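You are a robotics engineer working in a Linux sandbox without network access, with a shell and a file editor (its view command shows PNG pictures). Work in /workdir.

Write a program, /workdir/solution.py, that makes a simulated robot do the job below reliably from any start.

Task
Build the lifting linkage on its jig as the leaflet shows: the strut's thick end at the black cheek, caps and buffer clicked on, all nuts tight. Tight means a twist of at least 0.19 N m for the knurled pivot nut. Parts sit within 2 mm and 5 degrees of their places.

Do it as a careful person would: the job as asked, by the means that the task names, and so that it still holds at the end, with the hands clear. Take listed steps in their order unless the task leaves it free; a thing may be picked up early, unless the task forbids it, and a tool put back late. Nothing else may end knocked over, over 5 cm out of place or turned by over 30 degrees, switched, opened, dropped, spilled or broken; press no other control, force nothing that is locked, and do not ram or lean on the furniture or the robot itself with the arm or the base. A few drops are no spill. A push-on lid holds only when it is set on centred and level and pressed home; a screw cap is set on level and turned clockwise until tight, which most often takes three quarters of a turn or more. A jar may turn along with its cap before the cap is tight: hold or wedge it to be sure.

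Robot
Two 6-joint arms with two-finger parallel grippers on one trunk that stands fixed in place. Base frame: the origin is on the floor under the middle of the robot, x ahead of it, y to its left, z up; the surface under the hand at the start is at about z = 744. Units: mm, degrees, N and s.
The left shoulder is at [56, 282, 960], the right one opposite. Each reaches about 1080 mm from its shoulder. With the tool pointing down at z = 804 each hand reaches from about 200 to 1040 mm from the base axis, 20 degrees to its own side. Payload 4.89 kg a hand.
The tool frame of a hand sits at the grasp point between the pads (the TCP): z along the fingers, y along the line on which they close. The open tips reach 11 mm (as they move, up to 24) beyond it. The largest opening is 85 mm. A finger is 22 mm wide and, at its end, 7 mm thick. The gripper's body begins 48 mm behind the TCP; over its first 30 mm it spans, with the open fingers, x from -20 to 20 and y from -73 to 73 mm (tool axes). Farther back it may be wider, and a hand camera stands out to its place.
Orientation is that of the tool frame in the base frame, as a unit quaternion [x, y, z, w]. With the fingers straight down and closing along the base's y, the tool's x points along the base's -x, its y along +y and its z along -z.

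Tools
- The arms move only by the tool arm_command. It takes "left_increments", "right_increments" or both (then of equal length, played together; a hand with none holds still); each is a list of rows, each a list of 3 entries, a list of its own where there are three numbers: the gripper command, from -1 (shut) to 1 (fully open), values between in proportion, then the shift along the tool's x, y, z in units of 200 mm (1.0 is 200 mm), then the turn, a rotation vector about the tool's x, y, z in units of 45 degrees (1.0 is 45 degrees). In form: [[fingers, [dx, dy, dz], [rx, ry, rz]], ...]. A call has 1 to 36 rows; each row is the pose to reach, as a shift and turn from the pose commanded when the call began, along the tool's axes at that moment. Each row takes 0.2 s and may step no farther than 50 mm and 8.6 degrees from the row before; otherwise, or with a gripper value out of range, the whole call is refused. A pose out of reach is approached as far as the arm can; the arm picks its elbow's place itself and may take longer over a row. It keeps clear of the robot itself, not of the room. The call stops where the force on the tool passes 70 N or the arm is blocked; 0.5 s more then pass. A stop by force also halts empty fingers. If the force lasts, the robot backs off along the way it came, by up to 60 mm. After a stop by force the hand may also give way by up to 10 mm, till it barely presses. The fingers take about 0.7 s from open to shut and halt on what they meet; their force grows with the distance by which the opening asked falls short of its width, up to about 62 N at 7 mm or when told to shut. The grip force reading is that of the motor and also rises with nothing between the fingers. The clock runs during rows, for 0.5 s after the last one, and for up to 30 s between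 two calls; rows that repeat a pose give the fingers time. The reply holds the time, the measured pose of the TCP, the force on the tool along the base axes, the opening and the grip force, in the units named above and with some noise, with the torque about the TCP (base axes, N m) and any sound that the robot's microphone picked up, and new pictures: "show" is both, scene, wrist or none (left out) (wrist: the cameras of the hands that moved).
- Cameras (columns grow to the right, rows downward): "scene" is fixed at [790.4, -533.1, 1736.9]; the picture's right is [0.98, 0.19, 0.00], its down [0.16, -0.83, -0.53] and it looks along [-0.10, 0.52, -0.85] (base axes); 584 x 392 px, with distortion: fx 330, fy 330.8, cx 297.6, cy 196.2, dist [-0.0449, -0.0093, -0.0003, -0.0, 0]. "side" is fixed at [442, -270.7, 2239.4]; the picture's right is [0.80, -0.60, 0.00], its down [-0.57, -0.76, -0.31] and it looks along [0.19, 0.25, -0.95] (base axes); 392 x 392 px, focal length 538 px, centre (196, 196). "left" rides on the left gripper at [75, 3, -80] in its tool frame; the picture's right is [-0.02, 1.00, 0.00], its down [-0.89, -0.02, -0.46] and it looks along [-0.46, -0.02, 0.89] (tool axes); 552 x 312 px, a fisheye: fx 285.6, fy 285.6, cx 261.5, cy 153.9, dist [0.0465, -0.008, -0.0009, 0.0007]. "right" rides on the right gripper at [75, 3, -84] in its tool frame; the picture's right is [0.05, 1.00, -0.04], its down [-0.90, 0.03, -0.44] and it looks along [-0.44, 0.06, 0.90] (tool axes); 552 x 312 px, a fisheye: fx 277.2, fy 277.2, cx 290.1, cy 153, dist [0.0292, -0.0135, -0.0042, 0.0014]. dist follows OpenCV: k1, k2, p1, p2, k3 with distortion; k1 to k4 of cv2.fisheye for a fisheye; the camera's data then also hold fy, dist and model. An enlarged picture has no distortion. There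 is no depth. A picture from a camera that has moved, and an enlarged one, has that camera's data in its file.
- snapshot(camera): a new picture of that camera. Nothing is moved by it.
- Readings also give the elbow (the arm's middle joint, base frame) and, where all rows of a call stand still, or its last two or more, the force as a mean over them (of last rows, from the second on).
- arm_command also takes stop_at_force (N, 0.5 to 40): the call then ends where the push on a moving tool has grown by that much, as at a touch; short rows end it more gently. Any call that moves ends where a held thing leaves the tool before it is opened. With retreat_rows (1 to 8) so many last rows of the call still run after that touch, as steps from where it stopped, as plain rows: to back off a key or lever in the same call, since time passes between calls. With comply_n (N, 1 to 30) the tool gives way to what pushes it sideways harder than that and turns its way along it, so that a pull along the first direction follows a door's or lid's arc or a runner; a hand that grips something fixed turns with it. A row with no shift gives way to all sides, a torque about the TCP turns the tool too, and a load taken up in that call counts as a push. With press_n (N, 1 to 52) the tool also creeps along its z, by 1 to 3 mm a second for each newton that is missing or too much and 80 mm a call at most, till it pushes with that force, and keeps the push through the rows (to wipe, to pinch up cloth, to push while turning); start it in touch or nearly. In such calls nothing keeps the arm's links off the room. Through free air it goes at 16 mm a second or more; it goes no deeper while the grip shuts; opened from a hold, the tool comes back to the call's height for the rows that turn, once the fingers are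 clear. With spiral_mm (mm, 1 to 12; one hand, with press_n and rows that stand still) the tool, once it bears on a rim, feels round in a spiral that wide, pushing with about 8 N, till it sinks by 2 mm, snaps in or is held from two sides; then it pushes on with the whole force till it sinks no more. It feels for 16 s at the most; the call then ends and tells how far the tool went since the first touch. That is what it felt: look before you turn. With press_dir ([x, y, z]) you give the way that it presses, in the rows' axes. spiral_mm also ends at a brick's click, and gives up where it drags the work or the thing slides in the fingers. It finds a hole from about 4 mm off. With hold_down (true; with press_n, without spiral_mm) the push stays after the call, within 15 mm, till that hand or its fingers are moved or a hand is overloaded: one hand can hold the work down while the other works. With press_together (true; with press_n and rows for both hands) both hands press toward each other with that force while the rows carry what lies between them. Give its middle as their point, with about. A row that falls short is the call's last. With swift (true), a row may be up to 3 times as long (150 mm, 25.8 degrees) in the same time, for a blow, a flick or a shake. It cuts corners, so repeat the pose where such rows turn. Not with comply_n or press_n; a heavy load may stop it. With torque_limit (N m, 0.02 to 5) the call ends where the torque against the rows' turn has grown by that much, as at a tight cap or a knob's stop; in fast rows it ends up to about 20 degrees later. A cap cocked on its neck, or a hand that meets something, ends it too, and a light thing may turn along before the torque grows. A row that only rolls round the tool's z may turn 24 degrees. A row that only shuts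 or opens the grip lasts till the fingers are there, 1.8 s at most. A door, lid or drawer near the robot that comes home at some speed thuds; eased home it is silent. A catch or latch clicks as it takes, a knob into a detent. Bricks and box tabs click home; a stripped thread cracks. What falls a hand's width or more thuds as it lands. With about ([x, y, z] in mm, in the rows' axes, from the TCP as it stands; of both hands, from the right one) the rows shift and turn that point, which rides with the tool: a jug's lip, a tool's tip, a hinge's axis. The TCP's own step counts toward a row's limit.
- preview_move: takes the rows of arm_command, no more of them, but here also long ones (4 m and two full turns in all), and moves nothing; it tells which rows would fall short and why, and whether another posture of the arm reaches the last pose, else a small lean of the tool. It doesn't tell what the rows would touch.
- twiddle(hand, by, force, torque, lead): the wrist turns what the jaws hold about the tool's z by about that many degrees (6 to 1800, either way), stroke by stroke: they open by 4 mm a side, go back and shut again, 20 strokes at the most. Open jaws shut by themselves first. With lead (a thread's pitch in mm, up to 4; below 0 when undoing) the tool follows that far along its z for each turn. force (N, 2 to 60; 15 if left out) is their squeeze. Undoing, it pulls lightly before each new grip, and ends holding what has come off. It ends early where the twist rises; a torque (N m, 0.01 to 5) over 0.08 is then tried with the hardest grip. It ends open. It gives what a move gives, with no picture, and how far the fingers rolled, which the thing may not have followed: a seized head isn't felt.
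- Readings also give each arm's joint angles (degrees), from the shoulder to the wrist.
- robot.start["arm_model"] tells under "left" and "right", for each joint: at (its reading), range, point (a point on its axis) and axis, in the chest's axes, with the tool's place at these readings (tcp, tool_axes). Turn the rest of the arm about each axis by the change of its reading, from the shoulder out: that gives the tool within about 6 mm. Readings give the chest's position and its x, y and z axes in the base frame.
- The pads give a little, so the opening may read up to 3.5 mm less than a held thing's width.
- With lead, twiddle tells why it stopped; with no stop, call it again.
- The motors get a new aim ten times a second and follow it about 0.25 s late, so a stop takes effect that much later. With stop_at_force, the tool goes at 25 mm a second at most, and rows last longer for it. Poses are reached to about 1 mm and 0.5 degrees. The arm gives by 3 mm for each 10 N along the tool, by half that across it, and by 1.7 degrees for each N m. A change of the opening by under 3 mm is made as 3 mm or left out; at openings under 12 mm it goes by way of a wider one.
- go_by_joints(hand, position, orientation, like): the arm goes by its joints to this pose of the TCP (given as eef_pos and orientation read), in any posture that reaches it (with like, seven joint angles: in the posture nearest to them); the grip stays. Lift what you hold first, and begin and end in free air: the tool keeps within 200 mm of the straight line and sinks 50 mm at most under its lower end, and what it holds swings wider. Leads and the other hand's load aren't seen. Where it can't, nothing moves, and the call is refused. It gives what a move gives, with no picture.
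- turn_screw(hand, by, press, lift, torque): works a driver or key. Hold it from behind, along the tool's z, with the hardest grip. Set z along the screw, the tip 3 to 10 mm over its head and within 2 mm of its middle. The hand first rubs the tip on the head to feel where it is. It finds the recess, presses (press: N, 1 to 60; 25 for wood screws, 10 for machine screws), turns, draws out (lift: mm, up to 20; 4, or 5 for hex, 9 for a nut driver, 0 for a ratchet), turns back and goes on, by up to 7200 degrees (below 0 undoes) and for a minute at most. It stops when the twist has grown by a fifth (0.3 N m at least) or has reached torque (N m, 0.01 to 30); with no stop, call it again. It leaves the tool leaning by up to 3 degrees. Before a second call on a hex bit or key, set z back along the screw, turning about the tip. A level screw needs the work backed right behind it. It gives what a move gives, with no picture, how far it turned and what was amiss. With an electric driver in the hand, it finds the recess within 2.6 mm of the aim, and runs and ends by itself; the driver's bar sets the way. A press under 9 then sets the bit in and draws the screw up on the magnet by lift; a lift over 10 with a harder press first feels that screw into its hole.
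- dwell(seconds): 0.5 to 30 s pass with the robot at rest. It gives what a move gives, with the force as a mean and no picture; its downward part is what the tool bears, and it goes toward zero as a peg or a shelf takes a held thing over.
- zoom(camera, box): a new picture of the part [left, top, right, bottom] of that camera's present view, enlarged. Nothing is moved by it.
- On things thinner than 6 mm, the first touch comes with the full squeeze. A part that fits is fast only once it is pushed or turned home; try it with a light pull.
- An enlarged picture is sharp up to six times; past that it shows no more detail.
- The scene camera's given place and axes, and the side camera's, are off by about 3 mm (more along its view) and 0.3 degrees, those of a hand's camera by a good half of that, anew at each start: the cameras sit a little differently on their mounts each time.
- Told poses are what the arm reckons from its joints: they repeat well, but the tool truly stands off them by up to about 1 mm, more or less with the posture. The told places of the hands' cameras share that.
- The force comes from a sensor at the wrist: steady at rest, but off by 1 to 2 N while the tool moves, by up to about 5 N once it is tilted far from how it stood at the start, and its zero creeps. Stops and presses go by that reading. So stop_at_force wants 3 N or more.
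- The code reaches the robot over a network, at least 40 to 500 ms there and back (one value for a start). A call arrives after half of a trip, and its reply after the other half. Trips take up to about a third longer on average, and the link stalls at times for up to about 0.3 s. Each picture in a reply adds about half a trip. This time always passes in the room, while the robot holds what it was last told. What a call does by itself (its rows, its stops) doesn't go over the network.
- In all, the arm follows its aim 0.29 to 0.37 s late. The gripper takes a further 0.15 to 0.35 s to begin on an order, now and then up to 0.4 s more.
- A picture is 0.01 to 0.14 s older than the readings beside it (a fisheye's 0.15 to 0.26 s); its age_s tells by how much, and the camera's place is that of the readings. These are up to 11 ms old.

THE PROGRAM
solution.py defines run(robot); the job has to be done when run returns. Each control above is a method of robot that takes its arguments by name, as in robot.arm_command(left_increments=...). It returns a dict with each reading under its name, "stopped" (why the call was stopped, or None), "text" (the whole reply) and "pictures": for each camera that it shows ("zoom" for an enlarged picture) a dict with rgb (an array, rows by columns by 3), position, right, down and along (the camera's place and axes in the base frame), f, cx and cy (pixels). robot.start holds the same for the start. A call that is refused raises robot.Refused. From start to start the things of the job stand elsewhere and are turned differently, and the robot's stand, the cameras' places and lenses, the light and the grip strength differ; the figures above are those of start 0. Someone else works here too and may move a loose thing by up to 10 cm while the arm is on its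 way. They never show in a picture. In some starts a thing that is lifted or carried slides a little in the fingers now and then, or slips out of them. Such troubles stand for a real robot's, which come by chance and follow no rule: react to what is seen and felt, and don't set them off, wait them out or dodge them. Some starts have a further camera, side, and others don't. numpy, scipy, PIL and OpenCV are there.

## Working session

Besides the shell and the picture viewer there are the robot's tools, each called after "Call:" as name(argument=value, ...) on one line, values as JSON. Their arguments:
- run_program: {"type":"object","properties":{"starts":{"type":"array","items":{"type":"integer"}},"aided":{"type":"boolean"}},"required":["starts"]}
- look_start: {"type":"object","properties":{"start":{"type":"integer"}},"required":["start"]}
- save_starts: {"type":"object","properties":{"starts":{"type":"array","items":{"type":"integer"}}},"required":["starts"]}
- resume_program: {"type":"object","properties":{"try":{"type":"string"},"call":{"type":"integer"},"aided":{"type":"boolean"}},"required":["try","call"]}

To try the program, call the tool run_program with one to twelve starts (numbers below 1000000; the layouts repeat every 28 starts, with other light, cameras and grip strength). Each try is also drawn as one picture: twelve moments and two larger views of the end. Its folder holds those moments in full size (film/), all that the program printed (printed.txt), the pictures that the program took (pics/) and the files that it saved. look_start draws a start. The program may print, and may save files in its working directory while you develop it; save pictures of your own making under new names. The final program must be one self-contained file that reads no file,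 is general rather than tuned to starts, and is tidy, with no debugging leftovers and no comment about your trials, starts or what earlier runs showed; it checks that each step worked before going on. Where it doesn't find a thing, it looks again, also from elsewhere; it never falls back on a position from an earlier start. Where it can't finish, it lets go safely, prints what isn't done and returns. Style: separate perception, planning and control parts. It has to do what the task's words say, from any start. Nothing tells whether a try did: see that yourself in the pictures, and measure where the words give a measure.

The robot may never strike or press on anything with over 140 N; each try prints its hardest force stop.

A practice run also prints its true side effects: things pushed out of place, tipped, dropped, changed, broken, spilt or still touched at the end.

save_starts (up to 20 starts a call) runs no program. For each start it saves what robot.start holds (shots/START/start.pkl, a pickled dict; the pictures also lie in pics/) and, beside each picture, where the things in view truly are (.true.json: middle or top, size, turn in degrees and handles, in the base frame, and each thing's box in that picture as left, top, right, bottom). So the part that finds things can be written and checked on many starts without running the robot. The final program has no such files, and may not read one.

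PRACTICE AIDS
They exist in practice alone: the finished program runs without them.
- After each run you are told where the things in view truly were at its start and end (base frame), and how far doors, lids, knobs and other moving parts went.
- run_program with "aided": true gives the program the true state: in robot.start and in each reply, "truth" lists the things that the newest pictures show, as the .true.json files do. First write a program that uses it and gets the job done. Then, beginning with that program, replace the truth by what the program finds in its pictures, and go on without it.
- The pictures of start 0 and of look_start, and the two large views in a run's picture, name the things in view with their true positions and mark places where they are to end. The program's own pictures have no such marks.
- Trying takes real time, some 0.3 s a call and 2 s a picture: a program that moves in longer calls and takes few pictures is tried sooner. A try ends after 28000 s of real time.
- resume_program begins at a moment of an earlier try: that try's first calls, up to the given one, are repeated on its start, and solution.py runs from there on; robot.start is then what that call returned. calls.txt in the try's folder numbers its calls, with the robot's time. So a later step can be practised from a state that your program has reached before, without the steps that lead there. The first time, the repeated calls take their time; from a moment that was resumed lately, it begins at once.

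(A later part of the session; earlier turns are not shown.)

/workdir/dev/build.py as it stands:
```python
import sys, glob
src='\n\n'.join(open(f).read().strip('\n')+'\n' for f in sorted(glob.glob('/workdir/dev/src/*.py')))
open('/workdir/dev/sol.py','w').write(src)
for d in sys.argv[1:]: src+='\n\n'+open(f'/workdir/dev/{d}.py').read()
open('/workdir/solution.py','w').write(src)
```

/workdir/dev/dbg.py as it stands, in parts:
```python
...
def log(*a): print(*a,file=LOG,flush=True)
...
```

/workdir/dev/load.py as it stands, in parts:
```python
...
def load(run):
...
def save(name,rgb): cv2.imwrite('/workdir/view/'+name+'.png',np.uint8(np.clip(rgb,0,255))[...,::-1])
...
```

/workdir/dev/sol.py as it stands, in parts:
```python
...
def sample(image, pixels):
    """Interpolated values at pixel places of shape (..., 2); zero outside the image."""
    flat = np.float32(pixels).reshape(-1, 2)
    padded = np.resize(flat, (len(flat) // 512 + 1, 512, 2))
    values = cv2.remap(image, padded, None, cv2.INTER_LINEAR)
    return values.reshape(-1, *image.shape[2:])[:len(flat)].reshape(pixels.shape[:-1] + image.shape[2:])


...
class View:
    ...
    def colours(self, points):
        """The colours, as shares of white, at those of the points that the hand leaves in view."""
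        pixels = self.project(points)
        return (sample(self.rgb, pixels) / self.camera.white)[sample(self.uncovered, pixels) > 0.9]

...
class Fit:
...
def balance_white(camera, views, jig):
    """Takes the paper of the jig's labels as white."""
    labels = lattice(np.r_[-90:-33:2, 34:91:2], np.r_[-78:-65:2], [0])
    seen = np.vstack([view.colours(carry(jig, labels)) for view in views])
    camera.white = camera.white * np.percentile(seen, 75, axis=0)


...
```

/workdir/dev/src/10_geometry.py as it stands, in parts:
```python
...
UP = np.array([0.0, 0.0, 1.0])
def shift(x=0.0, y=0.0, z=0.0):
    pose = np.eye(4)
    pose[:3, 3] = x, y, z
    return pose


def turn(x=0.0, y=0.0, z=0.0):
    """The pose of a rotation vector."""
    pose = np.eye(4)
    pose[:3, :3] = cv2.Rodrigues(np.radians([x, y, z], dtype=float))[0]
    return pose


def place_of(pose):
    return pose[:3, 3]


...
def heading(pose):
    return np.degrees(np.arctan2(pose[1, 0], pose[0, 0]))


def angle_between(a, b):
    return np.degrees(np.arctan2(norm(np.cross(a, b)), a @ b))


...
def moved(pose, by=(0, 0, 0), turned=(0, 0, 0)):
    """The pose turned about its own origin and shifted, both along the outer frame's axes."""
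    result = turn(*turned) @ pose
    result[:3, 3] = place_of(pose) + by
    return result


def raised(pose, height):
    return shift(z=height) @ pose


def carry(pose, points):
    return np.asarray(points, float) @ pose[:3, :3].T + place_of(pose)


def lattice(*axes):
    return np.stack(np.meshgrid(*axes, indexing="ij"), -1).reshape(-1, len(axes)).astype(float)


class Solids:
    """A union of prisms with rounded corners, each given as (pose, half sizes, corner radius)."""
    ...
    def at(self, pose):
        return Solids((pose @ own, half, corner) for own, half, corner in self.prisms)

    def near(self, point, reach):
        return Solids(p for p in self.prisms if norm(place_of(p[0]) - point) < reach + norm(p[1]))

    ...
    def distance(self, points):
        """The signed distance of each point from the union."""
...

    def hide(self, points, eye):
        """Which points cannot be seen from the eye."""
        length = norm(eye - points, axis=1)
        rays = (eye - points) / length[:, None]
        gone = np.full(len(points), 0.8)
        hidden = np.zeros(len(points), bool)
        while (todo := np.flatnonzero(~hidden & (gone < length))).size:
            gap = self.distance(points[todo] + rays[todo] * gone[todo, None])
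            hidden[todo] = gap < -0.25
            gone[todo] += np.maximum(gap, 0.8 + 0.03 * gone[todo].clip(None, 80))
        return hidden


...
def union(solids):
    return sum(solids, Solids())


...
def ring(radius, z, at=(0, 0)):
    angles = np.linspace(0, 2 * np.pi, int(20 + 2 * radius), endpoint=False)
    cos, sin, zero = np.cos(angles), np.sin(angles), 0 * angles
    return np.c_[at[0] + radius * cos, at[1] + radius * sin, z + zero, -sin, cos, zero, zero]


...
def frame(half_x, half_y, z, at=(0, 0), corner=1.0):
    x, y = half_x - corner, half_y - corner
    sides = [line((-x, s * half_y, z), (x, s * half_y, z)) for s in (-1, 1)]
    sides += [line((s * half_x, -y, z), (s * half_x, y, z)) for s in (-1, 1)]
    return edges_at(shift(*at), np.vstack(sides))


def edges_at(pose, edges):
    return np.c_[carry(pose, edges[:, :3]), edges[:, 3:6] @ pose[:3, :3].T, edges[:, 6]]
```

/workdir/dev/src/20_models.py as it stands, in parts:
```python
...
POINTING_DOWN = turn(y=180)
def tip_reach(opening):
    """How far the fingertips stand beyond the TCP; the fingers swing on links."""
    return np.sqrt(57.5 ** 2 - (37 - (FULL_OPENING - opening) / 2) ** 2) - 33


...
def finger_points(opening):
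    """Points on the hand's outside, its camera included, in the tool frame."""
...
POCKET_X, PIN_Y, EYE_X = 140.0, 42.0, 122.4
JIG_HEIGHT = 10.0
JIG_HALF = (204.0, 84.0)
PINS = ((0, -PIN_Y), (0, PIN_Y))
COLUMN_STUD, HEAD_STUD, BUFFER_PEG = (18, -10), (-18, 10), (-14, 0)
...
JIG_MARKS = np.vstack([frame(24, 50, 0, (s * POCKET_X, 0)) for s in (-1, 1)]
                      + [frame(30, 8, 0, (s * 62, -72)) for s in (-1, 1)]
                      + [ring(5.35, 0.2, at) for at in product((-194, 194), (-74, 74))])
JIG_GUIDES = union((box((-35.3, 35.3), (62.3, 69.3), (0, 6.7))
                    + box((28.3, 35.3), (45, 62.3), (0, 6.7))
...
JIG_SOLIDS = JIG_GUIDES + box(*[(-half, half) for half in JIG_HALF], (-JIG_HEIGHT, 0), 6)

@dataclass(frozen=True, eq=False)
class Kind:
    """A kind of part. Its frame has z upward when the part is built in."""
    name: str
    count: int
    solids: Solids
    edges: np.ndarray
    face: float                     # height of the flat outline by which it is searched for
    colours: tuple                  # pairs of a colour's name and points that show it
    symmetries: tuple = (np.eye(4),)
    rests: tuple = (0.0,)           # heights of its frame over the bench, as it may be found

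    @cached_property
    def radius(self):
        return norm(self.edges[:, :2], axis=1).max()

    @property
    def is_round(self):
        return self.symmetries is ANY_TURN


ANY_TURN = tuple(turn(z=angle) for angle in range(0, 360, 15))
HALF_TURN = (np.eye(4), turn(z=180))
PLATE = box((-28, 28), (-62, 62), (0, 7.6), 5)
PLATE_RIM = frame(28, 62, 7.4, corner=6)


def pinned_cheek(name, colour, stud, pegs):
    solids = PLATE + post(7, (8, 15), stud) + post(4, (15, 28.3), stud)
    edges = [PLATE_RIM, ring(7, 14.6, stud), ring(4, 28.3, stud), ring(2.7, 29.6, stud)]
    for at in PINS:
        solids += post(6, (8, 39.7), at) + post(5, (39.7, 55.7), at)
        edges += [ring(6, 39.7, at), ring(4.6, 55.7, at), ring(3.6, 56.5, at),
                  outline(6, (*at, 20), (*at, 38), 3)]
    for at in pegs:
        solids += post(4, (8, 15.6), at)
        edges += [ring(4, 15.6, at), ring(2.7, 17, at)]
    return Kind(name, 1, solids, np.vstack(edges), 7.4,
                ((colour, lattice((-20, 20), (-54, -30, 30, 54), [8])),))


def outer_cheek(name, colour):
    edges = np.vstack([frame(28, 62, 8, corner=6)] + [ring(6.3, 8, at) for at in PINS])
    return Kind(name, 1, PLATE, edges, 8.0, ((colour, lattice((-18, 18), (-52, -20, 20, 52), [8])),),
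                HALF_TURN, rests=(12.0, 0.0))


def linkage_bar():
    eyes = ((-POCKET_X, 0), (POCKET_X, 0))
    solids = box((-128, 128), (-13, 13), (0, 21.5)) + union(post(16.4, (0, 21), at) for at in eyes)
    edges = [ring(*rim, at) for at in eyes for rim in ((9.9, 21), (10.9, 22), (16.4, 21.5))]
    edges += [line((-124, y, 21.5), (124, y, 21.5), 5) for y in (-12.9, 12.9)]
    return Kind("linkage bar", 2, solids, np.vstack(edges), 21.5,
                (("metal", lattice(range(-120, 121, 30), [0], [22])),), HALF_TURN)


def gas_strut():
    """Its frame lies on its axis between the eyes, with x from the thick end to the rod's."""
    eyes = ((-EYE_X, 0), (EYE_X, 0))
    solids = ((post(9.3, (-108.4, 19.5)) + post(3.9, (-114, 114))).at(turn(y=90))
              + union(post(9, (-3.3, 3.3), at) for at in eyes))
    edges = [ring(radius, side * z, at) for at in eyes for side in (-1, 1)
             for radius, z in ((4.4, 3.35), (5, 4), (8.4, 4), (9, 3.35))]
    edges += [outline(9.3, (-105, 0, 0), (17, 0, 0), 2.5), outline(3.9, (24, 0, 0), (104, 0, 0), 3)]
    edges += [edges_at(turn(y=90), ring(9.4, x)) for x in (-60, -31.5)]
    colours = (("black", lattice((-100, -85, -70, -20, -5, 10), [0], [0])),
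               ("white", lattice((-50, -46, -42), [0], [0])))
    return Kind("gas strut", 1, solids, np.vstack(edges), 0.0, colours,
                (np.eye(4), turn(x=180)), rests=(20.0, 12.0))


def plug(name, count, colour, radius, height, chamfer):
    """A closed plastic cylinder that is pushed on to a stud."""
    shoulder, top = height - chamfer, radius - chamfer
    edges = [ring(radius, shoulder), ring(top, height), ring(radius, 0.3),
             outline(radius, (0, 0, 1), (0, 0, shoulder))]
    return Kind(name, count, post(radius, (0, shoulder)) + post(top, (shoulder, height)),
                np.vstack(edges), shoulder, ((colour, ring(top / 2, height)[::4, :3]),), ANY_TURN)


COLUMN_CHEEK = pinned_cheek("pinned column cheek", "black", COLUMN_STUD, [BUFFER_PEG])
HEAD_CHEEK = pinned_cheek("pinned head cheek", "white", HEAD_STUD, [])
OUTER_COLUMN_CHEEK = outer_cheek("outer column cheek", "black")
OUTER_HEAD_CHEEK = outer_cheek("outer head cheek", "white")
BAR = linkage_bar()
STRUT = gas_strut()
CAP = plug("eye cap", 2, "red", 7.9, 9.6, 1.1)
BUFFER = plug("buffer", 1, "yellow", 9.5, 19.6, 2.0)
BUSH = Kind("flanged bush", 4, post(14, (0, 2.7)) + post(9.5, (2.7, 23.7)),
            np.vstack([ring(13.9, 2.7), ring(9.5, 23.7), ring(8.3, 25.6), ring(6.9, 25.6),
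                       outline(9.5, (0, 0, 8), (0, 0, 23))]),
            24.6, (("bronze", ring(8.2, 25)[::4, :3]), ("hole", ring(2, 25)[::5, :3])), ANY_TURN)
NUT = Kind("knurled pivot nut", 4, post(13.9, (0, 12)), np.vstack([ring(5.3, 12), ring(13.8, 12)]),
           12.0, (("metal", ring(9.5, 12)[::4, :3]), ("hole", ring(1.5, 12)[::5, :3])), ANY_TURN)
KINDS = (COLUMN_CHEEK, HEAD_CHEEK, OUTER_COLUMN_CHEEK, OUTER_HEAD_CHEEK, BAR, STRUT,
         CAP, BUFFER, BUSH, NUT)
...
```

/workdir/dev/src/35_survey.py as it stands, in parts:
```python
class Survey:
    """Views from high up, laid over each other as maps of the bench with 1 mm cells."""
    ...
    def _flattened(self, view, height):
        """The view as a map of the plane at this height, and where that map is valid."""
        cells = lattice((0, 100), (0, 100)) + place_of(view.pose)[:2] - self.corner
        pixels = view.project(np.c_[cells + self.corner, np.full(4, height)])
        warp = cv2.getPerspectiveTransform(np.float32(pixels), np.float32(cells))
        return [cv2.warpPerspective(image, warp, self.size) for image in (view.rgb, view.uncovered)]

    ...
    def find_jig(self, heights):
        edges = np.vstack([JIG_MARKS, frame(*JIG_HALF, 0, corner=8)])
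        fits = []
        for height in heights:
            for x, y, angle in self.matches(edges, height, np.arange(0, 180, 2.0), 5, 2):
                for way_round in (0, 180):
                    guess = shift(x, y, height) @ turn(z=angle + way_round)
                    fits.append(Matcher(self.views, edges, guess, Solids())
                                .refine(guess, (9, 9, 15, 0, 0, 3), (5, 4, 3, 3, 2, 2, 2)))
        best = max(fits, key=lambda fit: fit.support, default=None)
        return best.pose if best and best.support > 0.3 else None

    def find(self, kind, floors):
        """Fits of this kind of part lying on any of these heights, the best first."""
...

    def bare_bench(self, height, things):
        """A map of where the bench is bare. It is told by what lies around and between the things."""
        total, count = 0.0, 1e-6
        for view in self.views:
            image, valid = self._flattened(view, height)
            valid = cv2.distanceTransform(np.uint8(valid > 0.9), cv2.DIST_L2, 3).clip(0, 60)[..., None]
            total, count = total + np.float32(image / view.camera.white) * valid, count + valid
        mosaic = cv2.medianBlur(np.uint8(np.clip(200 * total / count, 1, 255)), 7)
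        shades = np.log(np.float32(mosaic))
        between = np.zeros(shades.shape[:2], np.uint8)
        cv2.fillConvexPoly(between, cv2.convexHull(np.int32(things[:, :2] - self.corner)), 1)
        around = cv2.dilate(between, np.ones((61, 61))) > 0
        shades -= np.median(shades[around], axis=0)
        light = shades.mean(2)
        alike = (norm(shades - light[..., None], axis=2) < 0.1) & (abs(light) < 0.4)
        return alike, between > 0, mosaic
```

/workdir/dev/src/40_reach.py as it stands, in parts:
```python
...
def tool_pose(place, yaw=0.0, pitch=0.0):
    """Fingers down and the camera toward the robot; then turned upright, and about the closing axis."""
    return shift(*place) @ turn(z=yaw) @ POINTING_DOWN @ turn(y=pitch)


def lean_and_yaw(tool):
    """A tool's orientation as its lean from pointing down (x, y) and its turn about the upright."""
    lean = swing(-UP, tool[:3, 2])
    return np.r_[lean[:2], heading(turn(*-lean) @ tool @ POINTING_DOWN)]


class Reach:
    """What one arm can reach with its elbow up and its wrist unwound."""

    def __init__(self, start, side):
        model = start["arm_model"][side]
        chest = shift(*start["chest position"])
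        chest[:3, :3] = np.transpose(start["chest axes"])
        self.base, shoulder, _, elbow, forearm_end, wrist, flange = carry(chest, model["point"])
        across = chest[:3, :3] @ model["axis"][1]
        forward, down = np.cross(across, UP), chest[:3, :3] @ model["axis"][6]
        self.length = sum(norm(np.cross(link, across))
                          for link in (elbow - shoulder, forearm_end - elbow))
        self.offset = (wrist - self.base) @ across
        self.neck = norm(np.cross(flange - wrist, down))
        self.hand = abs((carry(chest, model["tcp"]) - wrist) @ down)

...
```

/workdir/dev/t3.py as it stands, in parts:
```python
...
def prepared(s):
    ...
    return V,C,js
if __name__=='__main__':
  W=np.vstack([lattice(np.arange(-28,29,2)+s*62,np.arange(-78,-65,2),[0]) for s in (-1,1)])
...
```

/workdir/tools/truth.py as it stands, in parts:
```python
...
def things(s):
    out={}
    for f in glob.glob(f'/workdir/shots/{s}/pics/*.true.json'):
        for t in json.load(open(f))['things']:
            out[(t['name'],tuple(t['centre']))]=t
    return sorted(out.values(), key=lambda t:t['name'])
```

View /workdir/view/a.png

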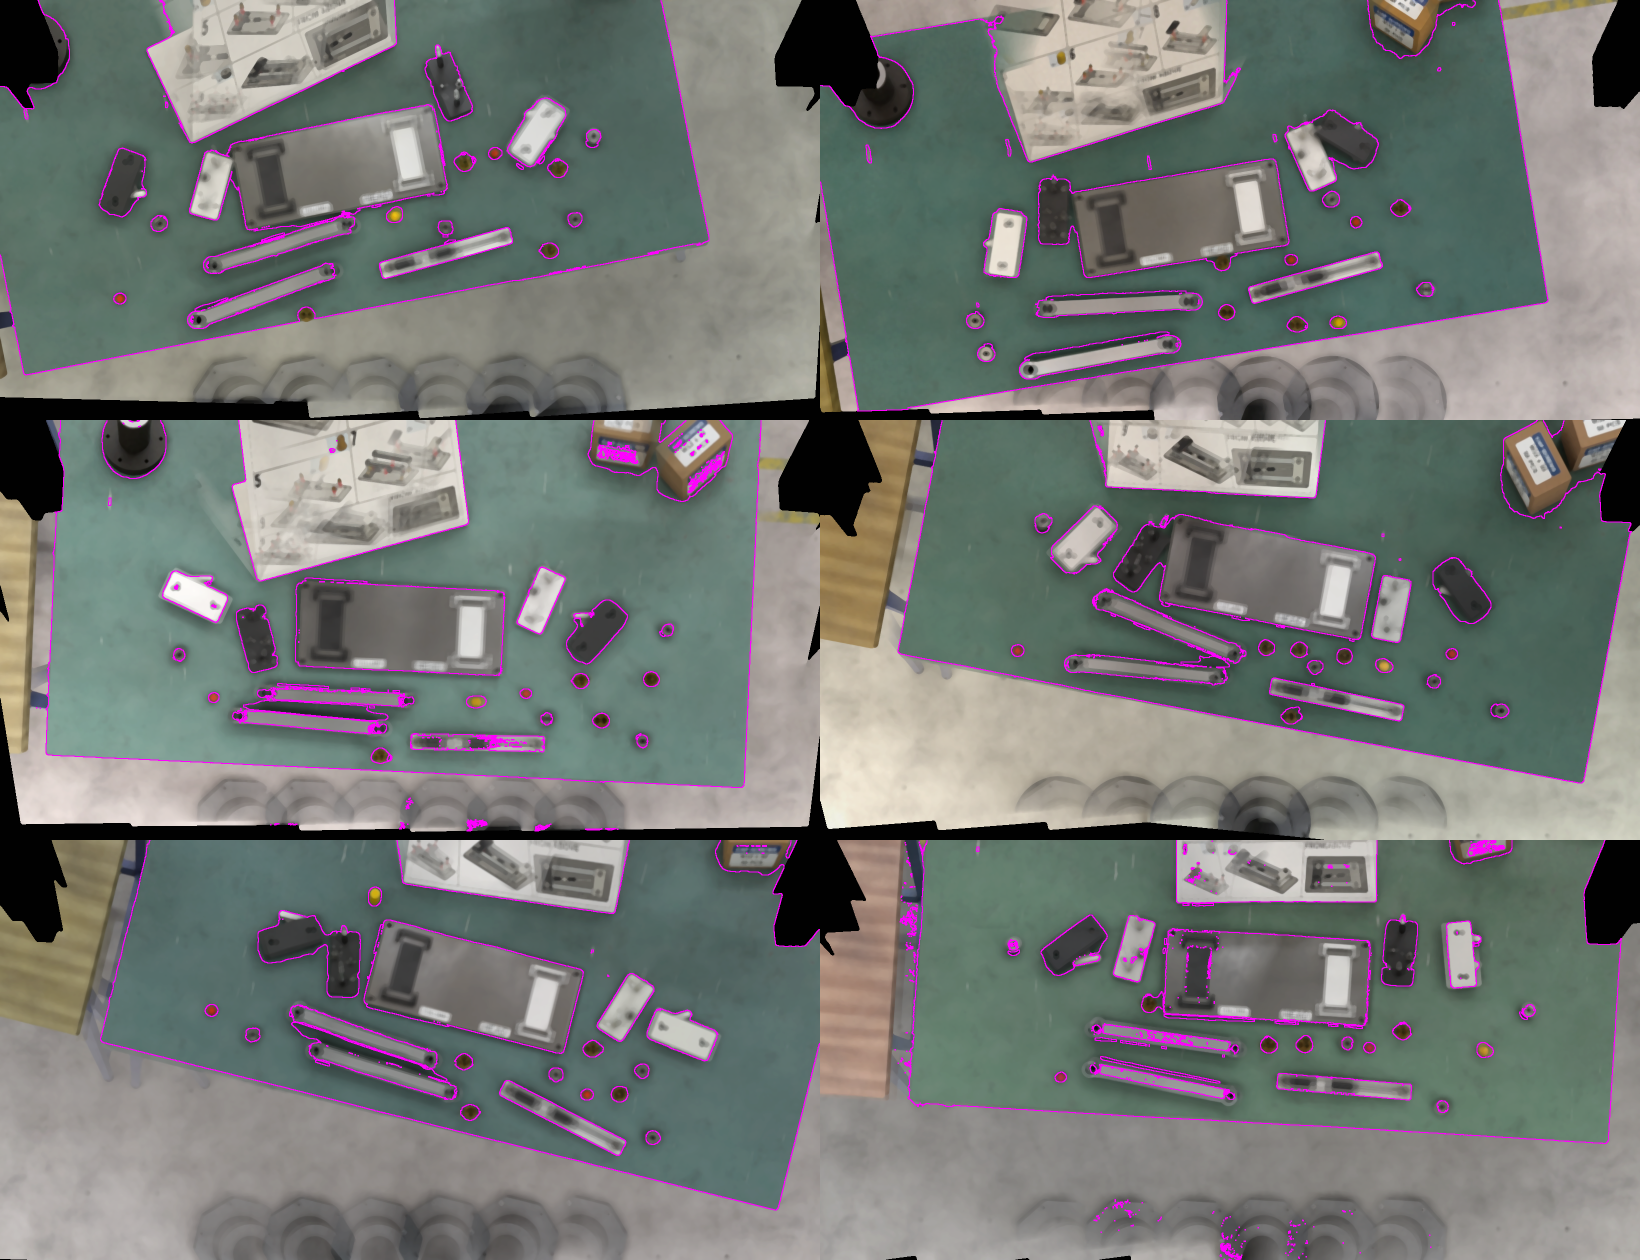

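```bash
cd /workdir && python3 - <<'E'
p='dev/src/35_survey.py'; s=open(p).read()
s=s[:s.index('    def bare_bench')]
s+='''    def bare_bench(self, height, things):
        """A map of where the bench is bare. Its colour is the commonest one around the things."""
        total, count = 0.0, 1e-6
        for view in self.views:
            image, valid = self._flattened(view, height)
            weight = cv2.distanceTransform(np.uint8(valid > 0.9), cv2.DIST_L2, 3).clip(0, 60)[..., None]
            total, count = total + np.float32(image / view.camera.white) * weight, count + weight
        shades = np.log(np.float32(cv2.medianBlur(np.uint8(np.clip(200 * total / count, 1, 255)), 7)))
        shades -= np.median(shades[self.covered_by(things, 40)], axis=0)
        light = shades.mean(2)
        alike = (norm(shades - light[..., None], axis=2) < 0.1) & (abs(light) < 0.4)
        patches = cv2.connectedComponents(np.uint8(opened(alike, 2)))[1]
        return ~opened(patches != np.bincount(patches[patches > 0]).argmax(), 3)

    def covered_by(self, points, margin):
        """A map of the convex patch that holds these points, with a margin."""
        patch = np.zeros(self.size[::-1], np.uint8)
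        hull = cv2.convexHull(np.int32(points[:, :2] - self.corner))
        cv2.fillConvexPoly(patch, hull, 1)
        return cv2.polylines(patch, [hull], True, 1, 2 * margin + 1) > 0


def opened(mask, radius):
    """The mask without what is too narrow for a disc of this radius."""
    disc = cv2.getStructuringElement(cv2.MORPH_ELLIPSE, (2 * radius + 1,) * 2)
    return cv2.morphologyEx(np.uint8(mask), cv2.MORPH_OPEN, disc) > 0
'''
open(p,'w').write(s)

open('dev/src/37_scene.py','w').write('''@dataclass(eq=False)
class Part:
    kind: Kind
    pose: np.ndarray
    seat: Seat = None               # where it has been built in

    @property
    def solids(self):
        return self.kind.solids.at(self.pose)

    @property
    def points(self):
        return carry(self.pose, self.kind.skin)


class Scene:
    """What is known of the bench, the jig and the parts."""

    def __init__(self, jig, survey):
        self.jig = jig
        self.bench = jig[2, 3] - JIG_HEIGHT
        self.parts = []
        self.felt = Solids()
        self.take_in(survey, KINDS, [self.bench])
        self._map(survey)

    def _map(self, survey):
        """Maps the bare bench, and how high the things that are not parts may stand."""
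        rim = carry(self.jig, JIG_RIM[:, :3])
        bare = survey.bare_bench(self.bench, np.vstack([rim] + [part.points for part in self.parts]))
        others = survey.covered_by(np.argwhere(bare)[::50, ::-1] + survey.corner, 0) & ~bare
        others = opened(others, 3) & ~survey.covered_by(rim, 8)
        bulky = others.copy()
        for part in self.parts:
            under = survey.covered_by(part.points, 12)
            bulky &= ~under
            if not part.kind.rests[0]:
                bare |= under & others
                others &= ~under
        depth = cv2.distanceTransform(np.uint8(opened(bulky, 25)), cv2.DIST_L2, 3)
        self.corner = survey.corner
        self.room = cv2.distanceTransform(np.uint8(bare), cv2.DIST_L2, 3)
        self.relief = np.float32(np.where(depth > 0, np.minimum(80 + 2.5 * depth, 300),
                                          5 * opened(others, 5)))

    def take_in(self, survey, kinds, floors):
        """Adds the parts of these kinds that the survey shows and that are not known yet."""
        for kind in kinds:
            for fit in survey.find(kind, floors) if self.missing(kind) else ():
                part = Part(kind, fit.pose)
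                if fit.support > kind.least_support and self.missing(kind) and self._is_new(part):
                    self.parts.append(part)

    def _is_new(self, part):
        tops = carry(part.pose, part.kind.footing)
        return np.mean(self.solids().distance(tops) < 2) < 0.3 and all(
            norm((place_of(other.pose) - place_of(part.pose))[:2]) > 12 for other in self.parts
            if other.seat is None)

    def missing(self, kind):
        return kind.count - sum(part.kind is kind for part in self.parts)

    def loose(self, kind=None):
        return [part for part in self.parts if part.seat is None and kind in (None, part.kind)]

    def solids(self, without=None):
        return JIG_SOLIDS.at(self.jig) + union(part.solids for part in self.parts if part is not without)

    def over_ground(self, points):
        """How far each point is above the bench or what else stands on it."""
        return points[:, 2] - self.bench - sample(self.relief, points[:, :2] - self.corner)

    def floor_under(self, points):
        """The height of the flat, bare surface that lies under all these points, if there is one."""
        if sample(self.room, points[:, :2] - self.corner).min() > 18:
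            return self.bench
        on_jig = (abs(carry(inv(self.jig), points)[:, :2]) < (85, 68)).all()
        return self.jig[2, 3] if on_jig else None

    def assembly_edges(self):
        """The edges of the jig and of what is built on it, in the jig's frame."""
        return np.vstack([JIG_MARKS] + [edges_at(part.seat.pose, part.kind.edges)
                                        for part in self.parts if part.seat])
''')

p='dev/src/10_geometry.py'; s=open(p).read()
s=s.replace('''    def hide(self, points, eye):''','''    def skin(self, spacing=7.0):
        """Points along the upright faces of the prisms."""
        points = []
        for pose, half, corner in self.prisms:
            grid = lattice(*[np.linspace(-h, h, 2 * int(h / spacing) + 3) for h in half[:2]],
                           np.linspace(-half[2], half[2], int(2 * half[2] / spacing) + 2))
            grid = grid[np.isclose(abs(grid[:, :2]), half[:2]).any(1)]
            core = grid[:, :2].clip(corner - half[:2], half[:2] - corner)
            outward = grid[:, :2] - core
            grid[:, :2] = core + corner * outward / (norm(outward, axis=1, keepdims=True) + 1e-9)
            points.append(carry(pose, grid))
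        return np.vstack(points)

    def hide(self, points, eye):''')
open(p,'w').write(s)

p='dev/src/20_models.py'; s=open(p).read()
s=s.replace('''JIG_GUIDES = union''','''JIG_RIM = frame(*JIG_HALF, 0, corner=8)
JIG_GUIDES = union''')
s=s.replace('''@dataclass(frozen=True, eq=False)
class Kind:''','''@dataclass(frozen=True, eq=False)
class Grasp:
    tool: np.ndarray                # the tool's pose in the part's frame
    width: float
    cost: float

    @property
    def opening(self):
        return self.width + 7

    @cached_property
    def points(self):
        """The outside of the hand, open and shut, in the tool frame."""
        return np.vstack([finger_points(self.opening), finger_points(self.width)[::3]])


def grasps(at, width, floor, yaws=(0,), pitches=(0,), depth=7.0, cost=0.0, about=np.eye(4)):
    """Grasps of a point, pitched about the closing axis, with the fingertips kept above a floor."""
    result = []
    for yaw, pitch in product(yaws, sorted({sign * pitch for pitch in pitches for sign in (-1, 1)})):
        slant = np.radians(abs(pitch))
        beyond = min(depth, (at[2] - floor - 11 * np.sin(slant)) / np.cos(slant))
        aside = np.sign(pitch) * min(5.0, 11 * np.tan(slant)) * (beyond < 3)
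        tool = (shift(*at) @ about @ turn(z=yaw) @ POINTING_DOWN @ turn(y=pitch)
                @ shift(aside, 0, beyond + abs(aside) * np.tan(slant) - tip_reach(width)))
        result.append(Grasp(tool, width, cost))
    return result


def plate_grasps():
    return [grasp for y in (0, -12, 12, -24, 24, -36, 36)
            for grasp in grasps((0, y, 4.5), 56, 1.3, (-90, 90), (0, 8, 16), cost=(y / 16) ** 2)]


ROUND_PITCHES = (0, 8, 16, 24, 32, 40)


@dataclass(frozen=True, eq=False)
class Kind:''')
s=s.replace('''    symmetries: tuple = (np.eye(4),)''','''    least_support: float            # below this, a fit from afar is taken for something else
    grasps: list
    symmetries: tuple = (np.eye(4),)''')
s=s.replace('''    @property
    def is_round''','''    @cached_property
    def skin(self):
        return self.solids.skin()

    @property
    def footing(self):
        return self.colours[0][1]

    @property
    def is_round''')
s=s.replace('''    return Kind(name, 1, solids, np.vstack(edges), 7.4,
                ((colour, lattice((-20, 20), (-54, -30, 30, 54), [8])),))''','''    by_pin = [grasp for at in PINS for grasp in grasps(
        (*at, 33), 12, 10, range(0, 360, 45), (0, 15, 30), depth=12, cost=8)]
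    by_pin = [grasp for grasp in by_pin
              if solids.distance(carry(grasp.tool, finger_points(grasp.opening))).min() > 2]
    return Kind(name, 1, solids, np.vstack(edges), 7.4,
                ((colour, lattice((-20, 20), (-54, -30, 30, 54), [8])),), 0.52, plate_grasps() + by_pin)''')
s=s.replace("HALF_TURN, rests=(12.0, 0.0))","0.6, plate_grasps(), HALF_TURN, rests=(12.0, 0.0))")
s=s.replace('''    return Kind("linkage bar", 2, solids, np.vstack(edges), 21.5,
                (("metal", lattice(range(-120, 121, 30), [0], [22])),), HALF_TURN)''','''    holds = [grasp for x in (0, -15, 15, -30, 30)
             for grasp in grasps((x, 0, 12), 26, 3, pitches=(0, 10, 20), depth=9, cost=(x / 10) ** 2)]
    return Kind("linkage bar", 2, solids, np.vstack(edges), 21.5,
                (("metal", lattice(range(-120, 121, 30), [0], [22])),), 0.6, holds, HALF_TURN)''')
s=s.replace('''    return Kind("gas strut", 1, solids, np.vstack(edges), 0.0, colours,
''','''    holds = grasps((-30, 0, 0), 18.6, -11, (0, 180), (0, 12, 24))
    holds += [grasp for roll in range(-90, 90, 10)
              for grasp in grasps((-30, 0, 0), 18.6, -4, (0, 180), cost=2, about=turn(x=roll))]
    return Kind("gas strut", 1, solids, np.vstack(edges), 0.0, colours, 0.42, holds,
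''')
s=s.replace('''ring(top / 2, height)[::4, :3]),), ANY_TURN)''','''ring(top / 2, height)[::4, :3]),), 0.56,
                grasps((0, 0, 0.6 * height), 2 * radius, 1.5, pitches=ROUND_PITCHES), ANY_TURN)''')
s=s.replace('''ring(2, 25)[::5, :3])), ANY_TURN)''','''ring(2, 25)[::5, :3])), 0.39,
            grasps((0, 0, 17), 19, 6, pitches=ROUND_PITCHES, depth=9), ANY_TURN)''')
s=s.replace('''ring(1.5, 12)[::5, :3])), ANY_TURN)''','''ring(1.5, 12)[::5, :3])), 0.63,
           grasps((0, 0, 7), 27.8, 2, pitches=ROUND_PITCHES), ANY_TURN)''')
s+='''

@dataclass(frozen=True, eq=False)
class Seat:
    """Where a part belongs, in the jig's frame."""
    kind: Kind
    where: str
    pose: np.ndarray
    entry: float                    # how far above its place the part first meets a pin or a guide

    def __str__(self):
        return f"{self.kind.name} {self.where}"


def leaflet():
    """The seats in the order of the leaflet."""
    column, head = shift(-POCKET_X), shift(POCKET_X)
    studs = {"column": column @ shift(*COLUMN_STUD), "head": head @ shift(*HEAD_STUD)}
    rows = {"rear": PIN_Y, "front": -PIN_Y}
    pins = {f"on the {row} {end} pin": cheek @ shift(0, y)
            for end, cheek in (("column", column), ("head", head)) for row, y in rows.items()}
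    slant = np.degrees(np.arctan2(*place_of(studs["head"])[1::-1]))
    return [Seat(COLUMN_CHEEK, "in its pocket", column, 6.7),
            Seat(HEAD_CHEEK, "in its pocket", head, 6.7),
            Seat(STRUT, "on the studs", shift(z=19) @ turn(z=slant), 14.6),
            *(Seat(CAP, f"on the {end} stud", raised(stud, 23), 6.6) for end, stud in studs.items()),
            Seat(BUFFER, "on its peg", column @ shift(*BUFFER_PEG, 8), 9.0),
            *(Seat(BUSH, where, raised(pin, 8), 48.5) for where, pin in pins.items()),
            *(Seat(BAR, f"on the {row} bushes", shift(0, y, 11.2), 22.4) for row, y in rows.items()),
            Seat(OUTER_COLUMN_CHEEK, "on its pins", raised(column, 33.6), 22.9),
            Seat(OUTER_HEAD_CHEEK, "on its pins", raised(head, 33.6), 22.9),
            *(Seat(NUT, where, raised(pin, 41.6), 14.9) for where, pin in pins.items())]
'''
open(p,'w').write(s)
p='dev/src/35_survey.py'; s=open(p).read()
s=s.replace("np.vstack([JIG_MARKS, frame(*JIG_HALF, 0, corner=8)])","np.vstack([JIG_MARKS, JIG_RIM])")
open(p,'w').write(s)

p='dev/src/40_reach.py'; s=open(p).read()
s=s.replace("forward, down = np.cross(across, UP), chest[:3, :3] @ model","down = chest[:3, :3] @ model")
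s=s.replace('''class Reach:''','''def path_through(poses, stride):
    """Tool poses along straight lines, so many mm apart, that never wind the wrist round its back."""
    corners = [np.r_[place_of(pose), lean_and_yaw(pose)] for pose in poses]
    path = []
    for start, end in zip(corners, corners[1:]):
        change = end - start
        count = max(norm(change[:3]) / stride, (norm(change[3:5]) + abs(change[5])) / 8, 1)
        for x, y, z, *lean, yaw in np.linspace(start, end, int(np.ceil(count)) + 1)[1:]:
            path.append(moved(tool_pose((x, y, z), yaw), turned=(*lean, 0)))
    return path


class Reach:''')
open(p,'w').write(s)

open('dev/src/45_planner.py','w').write('''@dataclass
class Leg:
    """One carry: a hand takes a part by a grasp and brings it to its seat or to a stop on the way."""
    side: str
    grasp: Grasp
    taken_as: np.ndarray            # the symmetry under which the part is taken
    goal: np.ndarray                # the pose to which the part, taken so, is brought
    is_last: bool
    cost: float


class Planner:
    """Chooses hands, grasps, stops and ways that are within reach and clear of other things."""

    HOVER = 55.0
    STOP_COST = 12.0

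    def __init__(self, scene, reaches):
        self.scene, self.reaches = scene, reaches

    def _hold_cost(self, side, tool, grasp, others, most_lean):
        lean = np.degrees(np.arccos(np.clip(-tool[2, 2], -1, 1)))
        if lean > most_lean or tool[0, 0] > 0.7:
            return np.inf
        spare = self.reaches[side].spare(raised(tool, self.HOVER))
        if spare < 5:
            return np.inf
        points = carry(tool, grasp.points)
        gaps = others.distance(np.vstack([points, points + 12 * UP]))
        if gaps.min() < 0.4 or self.scene.over_ground(points).min() < -1:
            return np.inf
        return ((lean / 12) ** 2 + 1.5 * (1 + tool[0, 0]) ** 2 + 40 / spare + grasp.cost / 2
                + 0.4 * np.exp(-gaps / 2.5).sum())

    def _costs(self, part, pose, most_lean=52.0):
        """For each hand, grasp and symmetry, the cost of holding the part at this pose."""
        kind = part.kind
        others = (self.scene.solids(without=part) + self.scene.felt).near(place_of(pose), 130)
        return np.array([[self._hold_cost(side, pose @ symmetry @ grasp.tool, grasp, others, most_lean)
                          for symmetry in kind.symmetries]
                         for side, grasp in product(self.reaches, kind.grasps)])

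    def _stops(self, part, toward, number=5):
        """Poses in which the part can be set down: some near it, some between it and a point."""
        scene, kind = self.scene, part.kind
        others, stops = scene.solids(without=part), []
        headings = [0] if kind.is_round else [heading(part.pose), heading(scene.jig), heading(scene.jig) + 90]
        places = carry(scene.jig, lattice(np.r_[-600:601:20], np.r_[-320:161:20], [0]))
        shared = np.array([min(toward[0], 700), 0, toward[2]])
        for aim, angle in product((shared, (place_of(part.pose) + toward) / 2), headings):
            chosen = []
            for x, y, _ in places[norm((places - aim) * (1, 1.5, 0), axis=1).argsort()]:
                if len(chosen) * len(headings) >= number:
                    break
                pose = shift(x, y, -kind.skin[:, 2].min()) @ turn(z=angle)
                floor = scene.floor_under(carry(pose, kind.footing))
                if floor is None or any(np.hypot(*(place_of(c)[:2] - (x, y))) < 50 for c in chosen):
                    continue
                points = carry(raised(pose, floor), kind.skin)
                points[:, 2] = points[:, 2].clip(floor + 9)
                if others.distance(points).min() > 8 and scene.over_ground(points).min() > 0:
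                    chosen.append(raised(pose, floor))
            stops += chosen
        rolls = range(0, 180, 10) if kind is STRUT else [0]
        return [stop @ turn(x=roll) for stop, roll in product(stops, rolls)]

    def next_leg(self, part, goal):
        """The first carry of the cheapest way to the goal; without a goal, to the bare bench."""
        kind = part.kind
        here = self._costs(part, part.pose)
        ends, there = [], []
        if goal is not None:
            ends, there = [goal], [self._costs(part, goal, 1.0 if kind is NUT else 52.0)]
        if not there or (here.min(1) + there[0].min(1)).min() > here.min() + there[0].min() + self.STOP_COST:
            stops = self._stops(part, place_of(part.pose if goal is None else goal))
            if goal is None:
                stops = [stop for stop in stops
                         if self.scene.floor_under(carry(stop, kind.footing)) == self.scene.bench]
            ends += stops
            there += [self._costs(part, stop) for stop in stops]
        if not ends:
            return None
        holding = np.min(there, axis=2)
        onward = np.zeros(len(ends))
        if goal is not None:
            onward[1:] = np.inf
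            for _ in range(3):
                to_go = (holding + onward[:, None]).min(0)
                onward[1:] = (holding[1:] + to_go).min(1) + self.STOP_COST
        totals = here.min(1) + holding + onward[:, None]
        end, hold = np.unravel_index(totals.argmin(), totals.shape)
        if np.isinf(totals[end, hold]):
            return None
        side, grasp = list(product(self.reaches, kind.grasps))[hold]
        return Leg(side, grasp, kind.symmetries[here[hold].argmin()],
                   ends[end] @ kind.symmetries[there[end][hold].argmin()],
                   goal is not None and end == 0, totals[end, hold])

    def way_out(self, part, tool, grasp):
        """The level shift after which the held part can rise without catching on another thing."""
        others = self.scene.solids(without=part).near(place_of(part.pose), part.kind.radius + 60)
        points = np.vstack([part.points, carry(tool, finger_points(grasp.width))]) + 1.5 * UP
        allowed = others.distance(points).clip(None, 2.5) - 0.7

        def overlap(slide):
            steps = [slide / 2] + [slide + height * UP for height in range(0, 41, 4)]
            return max((allowed - others.distance(points + step)).max() for step in steps)

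        slides = [np.zeros(3)] + [carry(turn(z=angle), (length, 0, 0))
                                  for length in (6, 12, 20, 30, 45) for angle in range(0, 360, 20)]
        return next((slide for slide in slides if overlap(slide) <= 0), None) \\
            if overlap(slides[0]) <= 0 else min(slides, key=lambda s: max(overlap(s), 0) + norm(s) / 40)

    def route(self, side, start, end, load):
        """Corners of a clear way for a tool that carries these points of its own frame."""
        points = np.vstack([finger_points(50)[::3], load[::3]])
        hang = max(pose[2, 3] - carry(pose, points)[:, 2].min() for pose in (start, end))
        level = self.scene.jig[2, 3] + 70 + hang
        above = [raised(pose, max(0.0, level - pose[2, 3])) for pose in (start, end)]

        def fault(corners):
            path = path_through(corners, 30)
            return (sum(self.scene.over_ground(carry(pose, points)).min() < 10 for pose in path)
                    + sum(self.reaches[side].spare(pose) < 0 for pose in path))

        options = [above]
        for back in (40, 80, 140, 200) if fault(above) else ():
            options.append([above[0], *(moved(pose, (-back, 0, 0)) for pose in above), above[1]])
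        return [*min(options, key=fault), end]
''')
E
cat > dev/t6.py <<'E'
from t3 import *
cv2.setNumThreads(1)
def scene_of(s):
    V,C,js=prepared(s)
    for c,j in zip(C,js): balance_white(c,[v for v in V[12:] if v.camera is c],j)
    S=Survey(V[:12]); f='/tmp/find%d.pkl'%s
    if not os.path.exists(f): pickle.dump({k.name:[(x.pose,x.support) for x in S.find(k,[js[0][2,3]-10])] for k in KINDS},open(f,'wb'))
    F=pickle.load(open(f,'rb')); S.find=lambda k,fl:[Fit(*x) for x in F[k.name]]
    jig=moved(js[0],(place_of(js[1])-place_of(js[0]))/2)
    st=pickle.load(open('/workdir/shots/%d/start.pkl'%s,'rb'))
    sc=Scene(jig,S); return sc,Planner(sc,{h:Reach(st,h) for h in ('left','right')})
if __name__=='__main__':
  for s in map(int,sys.argv[1:]):
    sc,pl=scene_of(s); t=time.process_time(); out=[]
    save('m%d'%s,np.rot90(np.flipud(np.dstack([np.sqrt(sc.relief)*15,(sc.room>0)*60+(sc.room>18)*60,0*sc.room]))))
    for seat in leaflet():
        txt=seat.kind.name[:3]+':'
        for n in range(4):
            L=[(pl.next_leg(p,sc.jig@seat.pose),p) for p in sc.loose(seat.kind)]; L=[l for l in L if l[0]]
            if not L: txt+='NONE'; p=sc.loose(seat.kind)[0]; p.pose=sc.jig@seat.pose; p.seat=seat; break
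            l,p=min(L,key=lambda l:l[0].cost); a=p.pose@l.taken_as@l.grasp.tool; b=l.goal@l.grasp.tool
            w=pl.way_out(p,a,l.grasp); r=pl.route(l.side,a,raised(b,60),carry(inv(a),p.points))
            txt+='%s%d(w%d %d/%d%s%s)'%(l.side[0],l.cost,l.grasp.width,angle_between(a[:3,2],-UP),angle_between(b[:3,2],-UP),' slide%d'%norm(w) if norm(w) else '',' via' if len(r)>3 else '')
            p.pose=l.goal
            if l.is_last: p.seat=seat; break
        out.append(txt)
    print(s,len(sc.parts),'%.0fs'%(time.process_time()-t),' '.join(out),flush=True)
E
python3 dev/build.py dbg drv_survey; cd dev; export OMP_NUM_THREADS=1; (python3 t6.py 0 1 2 3 > /tmp/a.txt 2>&1 &  python3 t6.py 5 6 7 8 >/tmp/b.txt 2>&1; wait); cat /tmp/a.txt /tmp/b.txt
```

```text
0 18 12s pin:r15(w12 15/14) pin:l6(w56 8/8) gas:l2(w18 0/0) eye:l4(w15 7/7) eye:r5(w15 8/8) buf:l4(w19 0/0) fla:l8(w19 0/0) fla:l10(w19 8/8) fla:r10(w19 7/8) fla:r9(w19 0/0) lin:l3(w26 0/0) lin:l3(w26 0/0) out:l0(w56 0/0) out:r1(w56 1/0) knu:l7(w27 0/0) knu:l7(w27 0/0) knu:NONE knu:r7(w27 0/0)
1 18 8s pin:l8(w56 7/8) pin:r8(w12 0/0 slide11) gas:l2(w18 0/0) eye:l4(w15 7/7) eye:r4(w15 8/8) buf:l4(w19 0/0) fla:l8(w19 0/0) fla:l8(w19 0/0) fla:r8(w19 0/0) fla:r10(w19 0/0) lin:l3(w26 0/0) lin:l3(w26 0/0) out:r2(w56 7/8) out:l0(w56 0/0) knu:l7(w27 0/0) knu:l7(w27 0/0) knu:r7(w27 0/0) knu:r7(w27 0/0)
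2 18 8s pin:l6(w56 7/7) pin:r6(w56 8/7) gas:l3(w18 0/0) eye:l4(w15 7/7) eye:r4(w15 7/7) buf:l3(w19 0/0) fla:l8(w19 0/0) fla:r9(w19 0/0) fla:r8(w19 0/0) fla:r8(w19 0/0) lin:l4(w26 0/0) lin:l3(w26 0/0) out:r2(w56 0/0) out:l1(w56 1/0) knu:l7(w27 0/0) knu:l8(w27 0/0) knu:r7(w27 0/0) knu:r7(w27 0/0)
3 18 8s pin:l11(w12 0/0) pin:r6(w56 7/8) gas:r3(w18 0/0) eye:l6(w15 8/8) eye:r4(w15 7/8) buf:r6(w19 7/8) fla:l10(w19 7/8) fla:l9(w19 0/0) fla:r8(w19 0/0) fla:r8(w19 0/0) lin:r4(w26 0/0) lin:r3(w26 0/0) out:r3(w56 8/8) out:l7(w56 16/16) knu:l13(w27 0/0) knu:l8(w27 0/0) knu:r7(w27 0/0) knu:r7(w27 0/0)
5 18 10s pin:l10(w12 0/0) pin:r7(w56 8/8) gas:r5(w18 0/0) eye:l5(w15 8/7) eye:r4(w15 8/7) buf:l4(w19 0/0) fla:l9(w19 0/0) fla:l8(w19 0/0) fla:r8(w19 0/0) fla:r10(w19 0/0) lin:r3(w26 0/0) lin:l3(w26 0/0) out:l1(w56 0/0) out:r0(w56 0/0) knu:l7(w27 0/0) knu:r8(w27 0/0) knu:r7(w27 0/0) knu:r7(w27 0/0)
6 18 6s pin:l18(w12 15/15) pin:r11(w12 0/0) gas:r2(w18 0/0) eye:r6(w15 8/8) eye:l17(w15 0/0)r4(w15 8/8) buf:l21(w19 32/31) fla:r13(w19 16/16) fla:l9(w19 0/0) fla:r8(w19 0/0) fla:r8(w19 0/0) lin:r4(w26 0/0) lin:r3(w26 0/0) out:l4(w56 7/8) out:r1(w56 2/0) knu:NONE knu:r9(w27 0/0) knu:r7(w27 0/0) knu:r7(w27 0/0)
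7 18 12s pin:r8(w56 16/15) pin:l30(w56 8/8)r9(w12 0/0) gas:r4(w18 0/0) eye:l6(w15 8/8) eye:r4(w15 8/8) buf:r8(w19 16/15) fla:l11(w19 8/8) fla:l9(w19 0/0) fla:r9(w19 0/0) fla:r8(w19 0/0) lin:r6(w26 9/9) lin:r4(w26 0/0) out:l2(w56 8/7) out:r1(w56 1/0) knu:NONE knu:r20(w27 0/0)l8(w27 0/0) knu:r8(w27 0/0) knu:r7(w27 0/0)
8 18 14s pin:l8(w56 8/8 slide29) pin:r10(w12 0/0) gas:r2(w18 1/0 slide5) eye:r5(w15 7/8) eye:r4(w15 7/7) buf:r4(w19 0/0) fla:r9(w19 0/0) fla:r8(w19 0/0) fla:r8(w19 0/0) fla:r8(w19 0/0) lin:r3(w26 0/0) lin:r3(w26 0/0) out:r1(w56 0/0) out:l13(w56 16/16) knu:r8(w27 0/0) knu:r7(w27 0/0) knu:l19(w27 0/0)r7(w27 0/0) knu:l19(w27 0/0)r7(w27 0/0)
```

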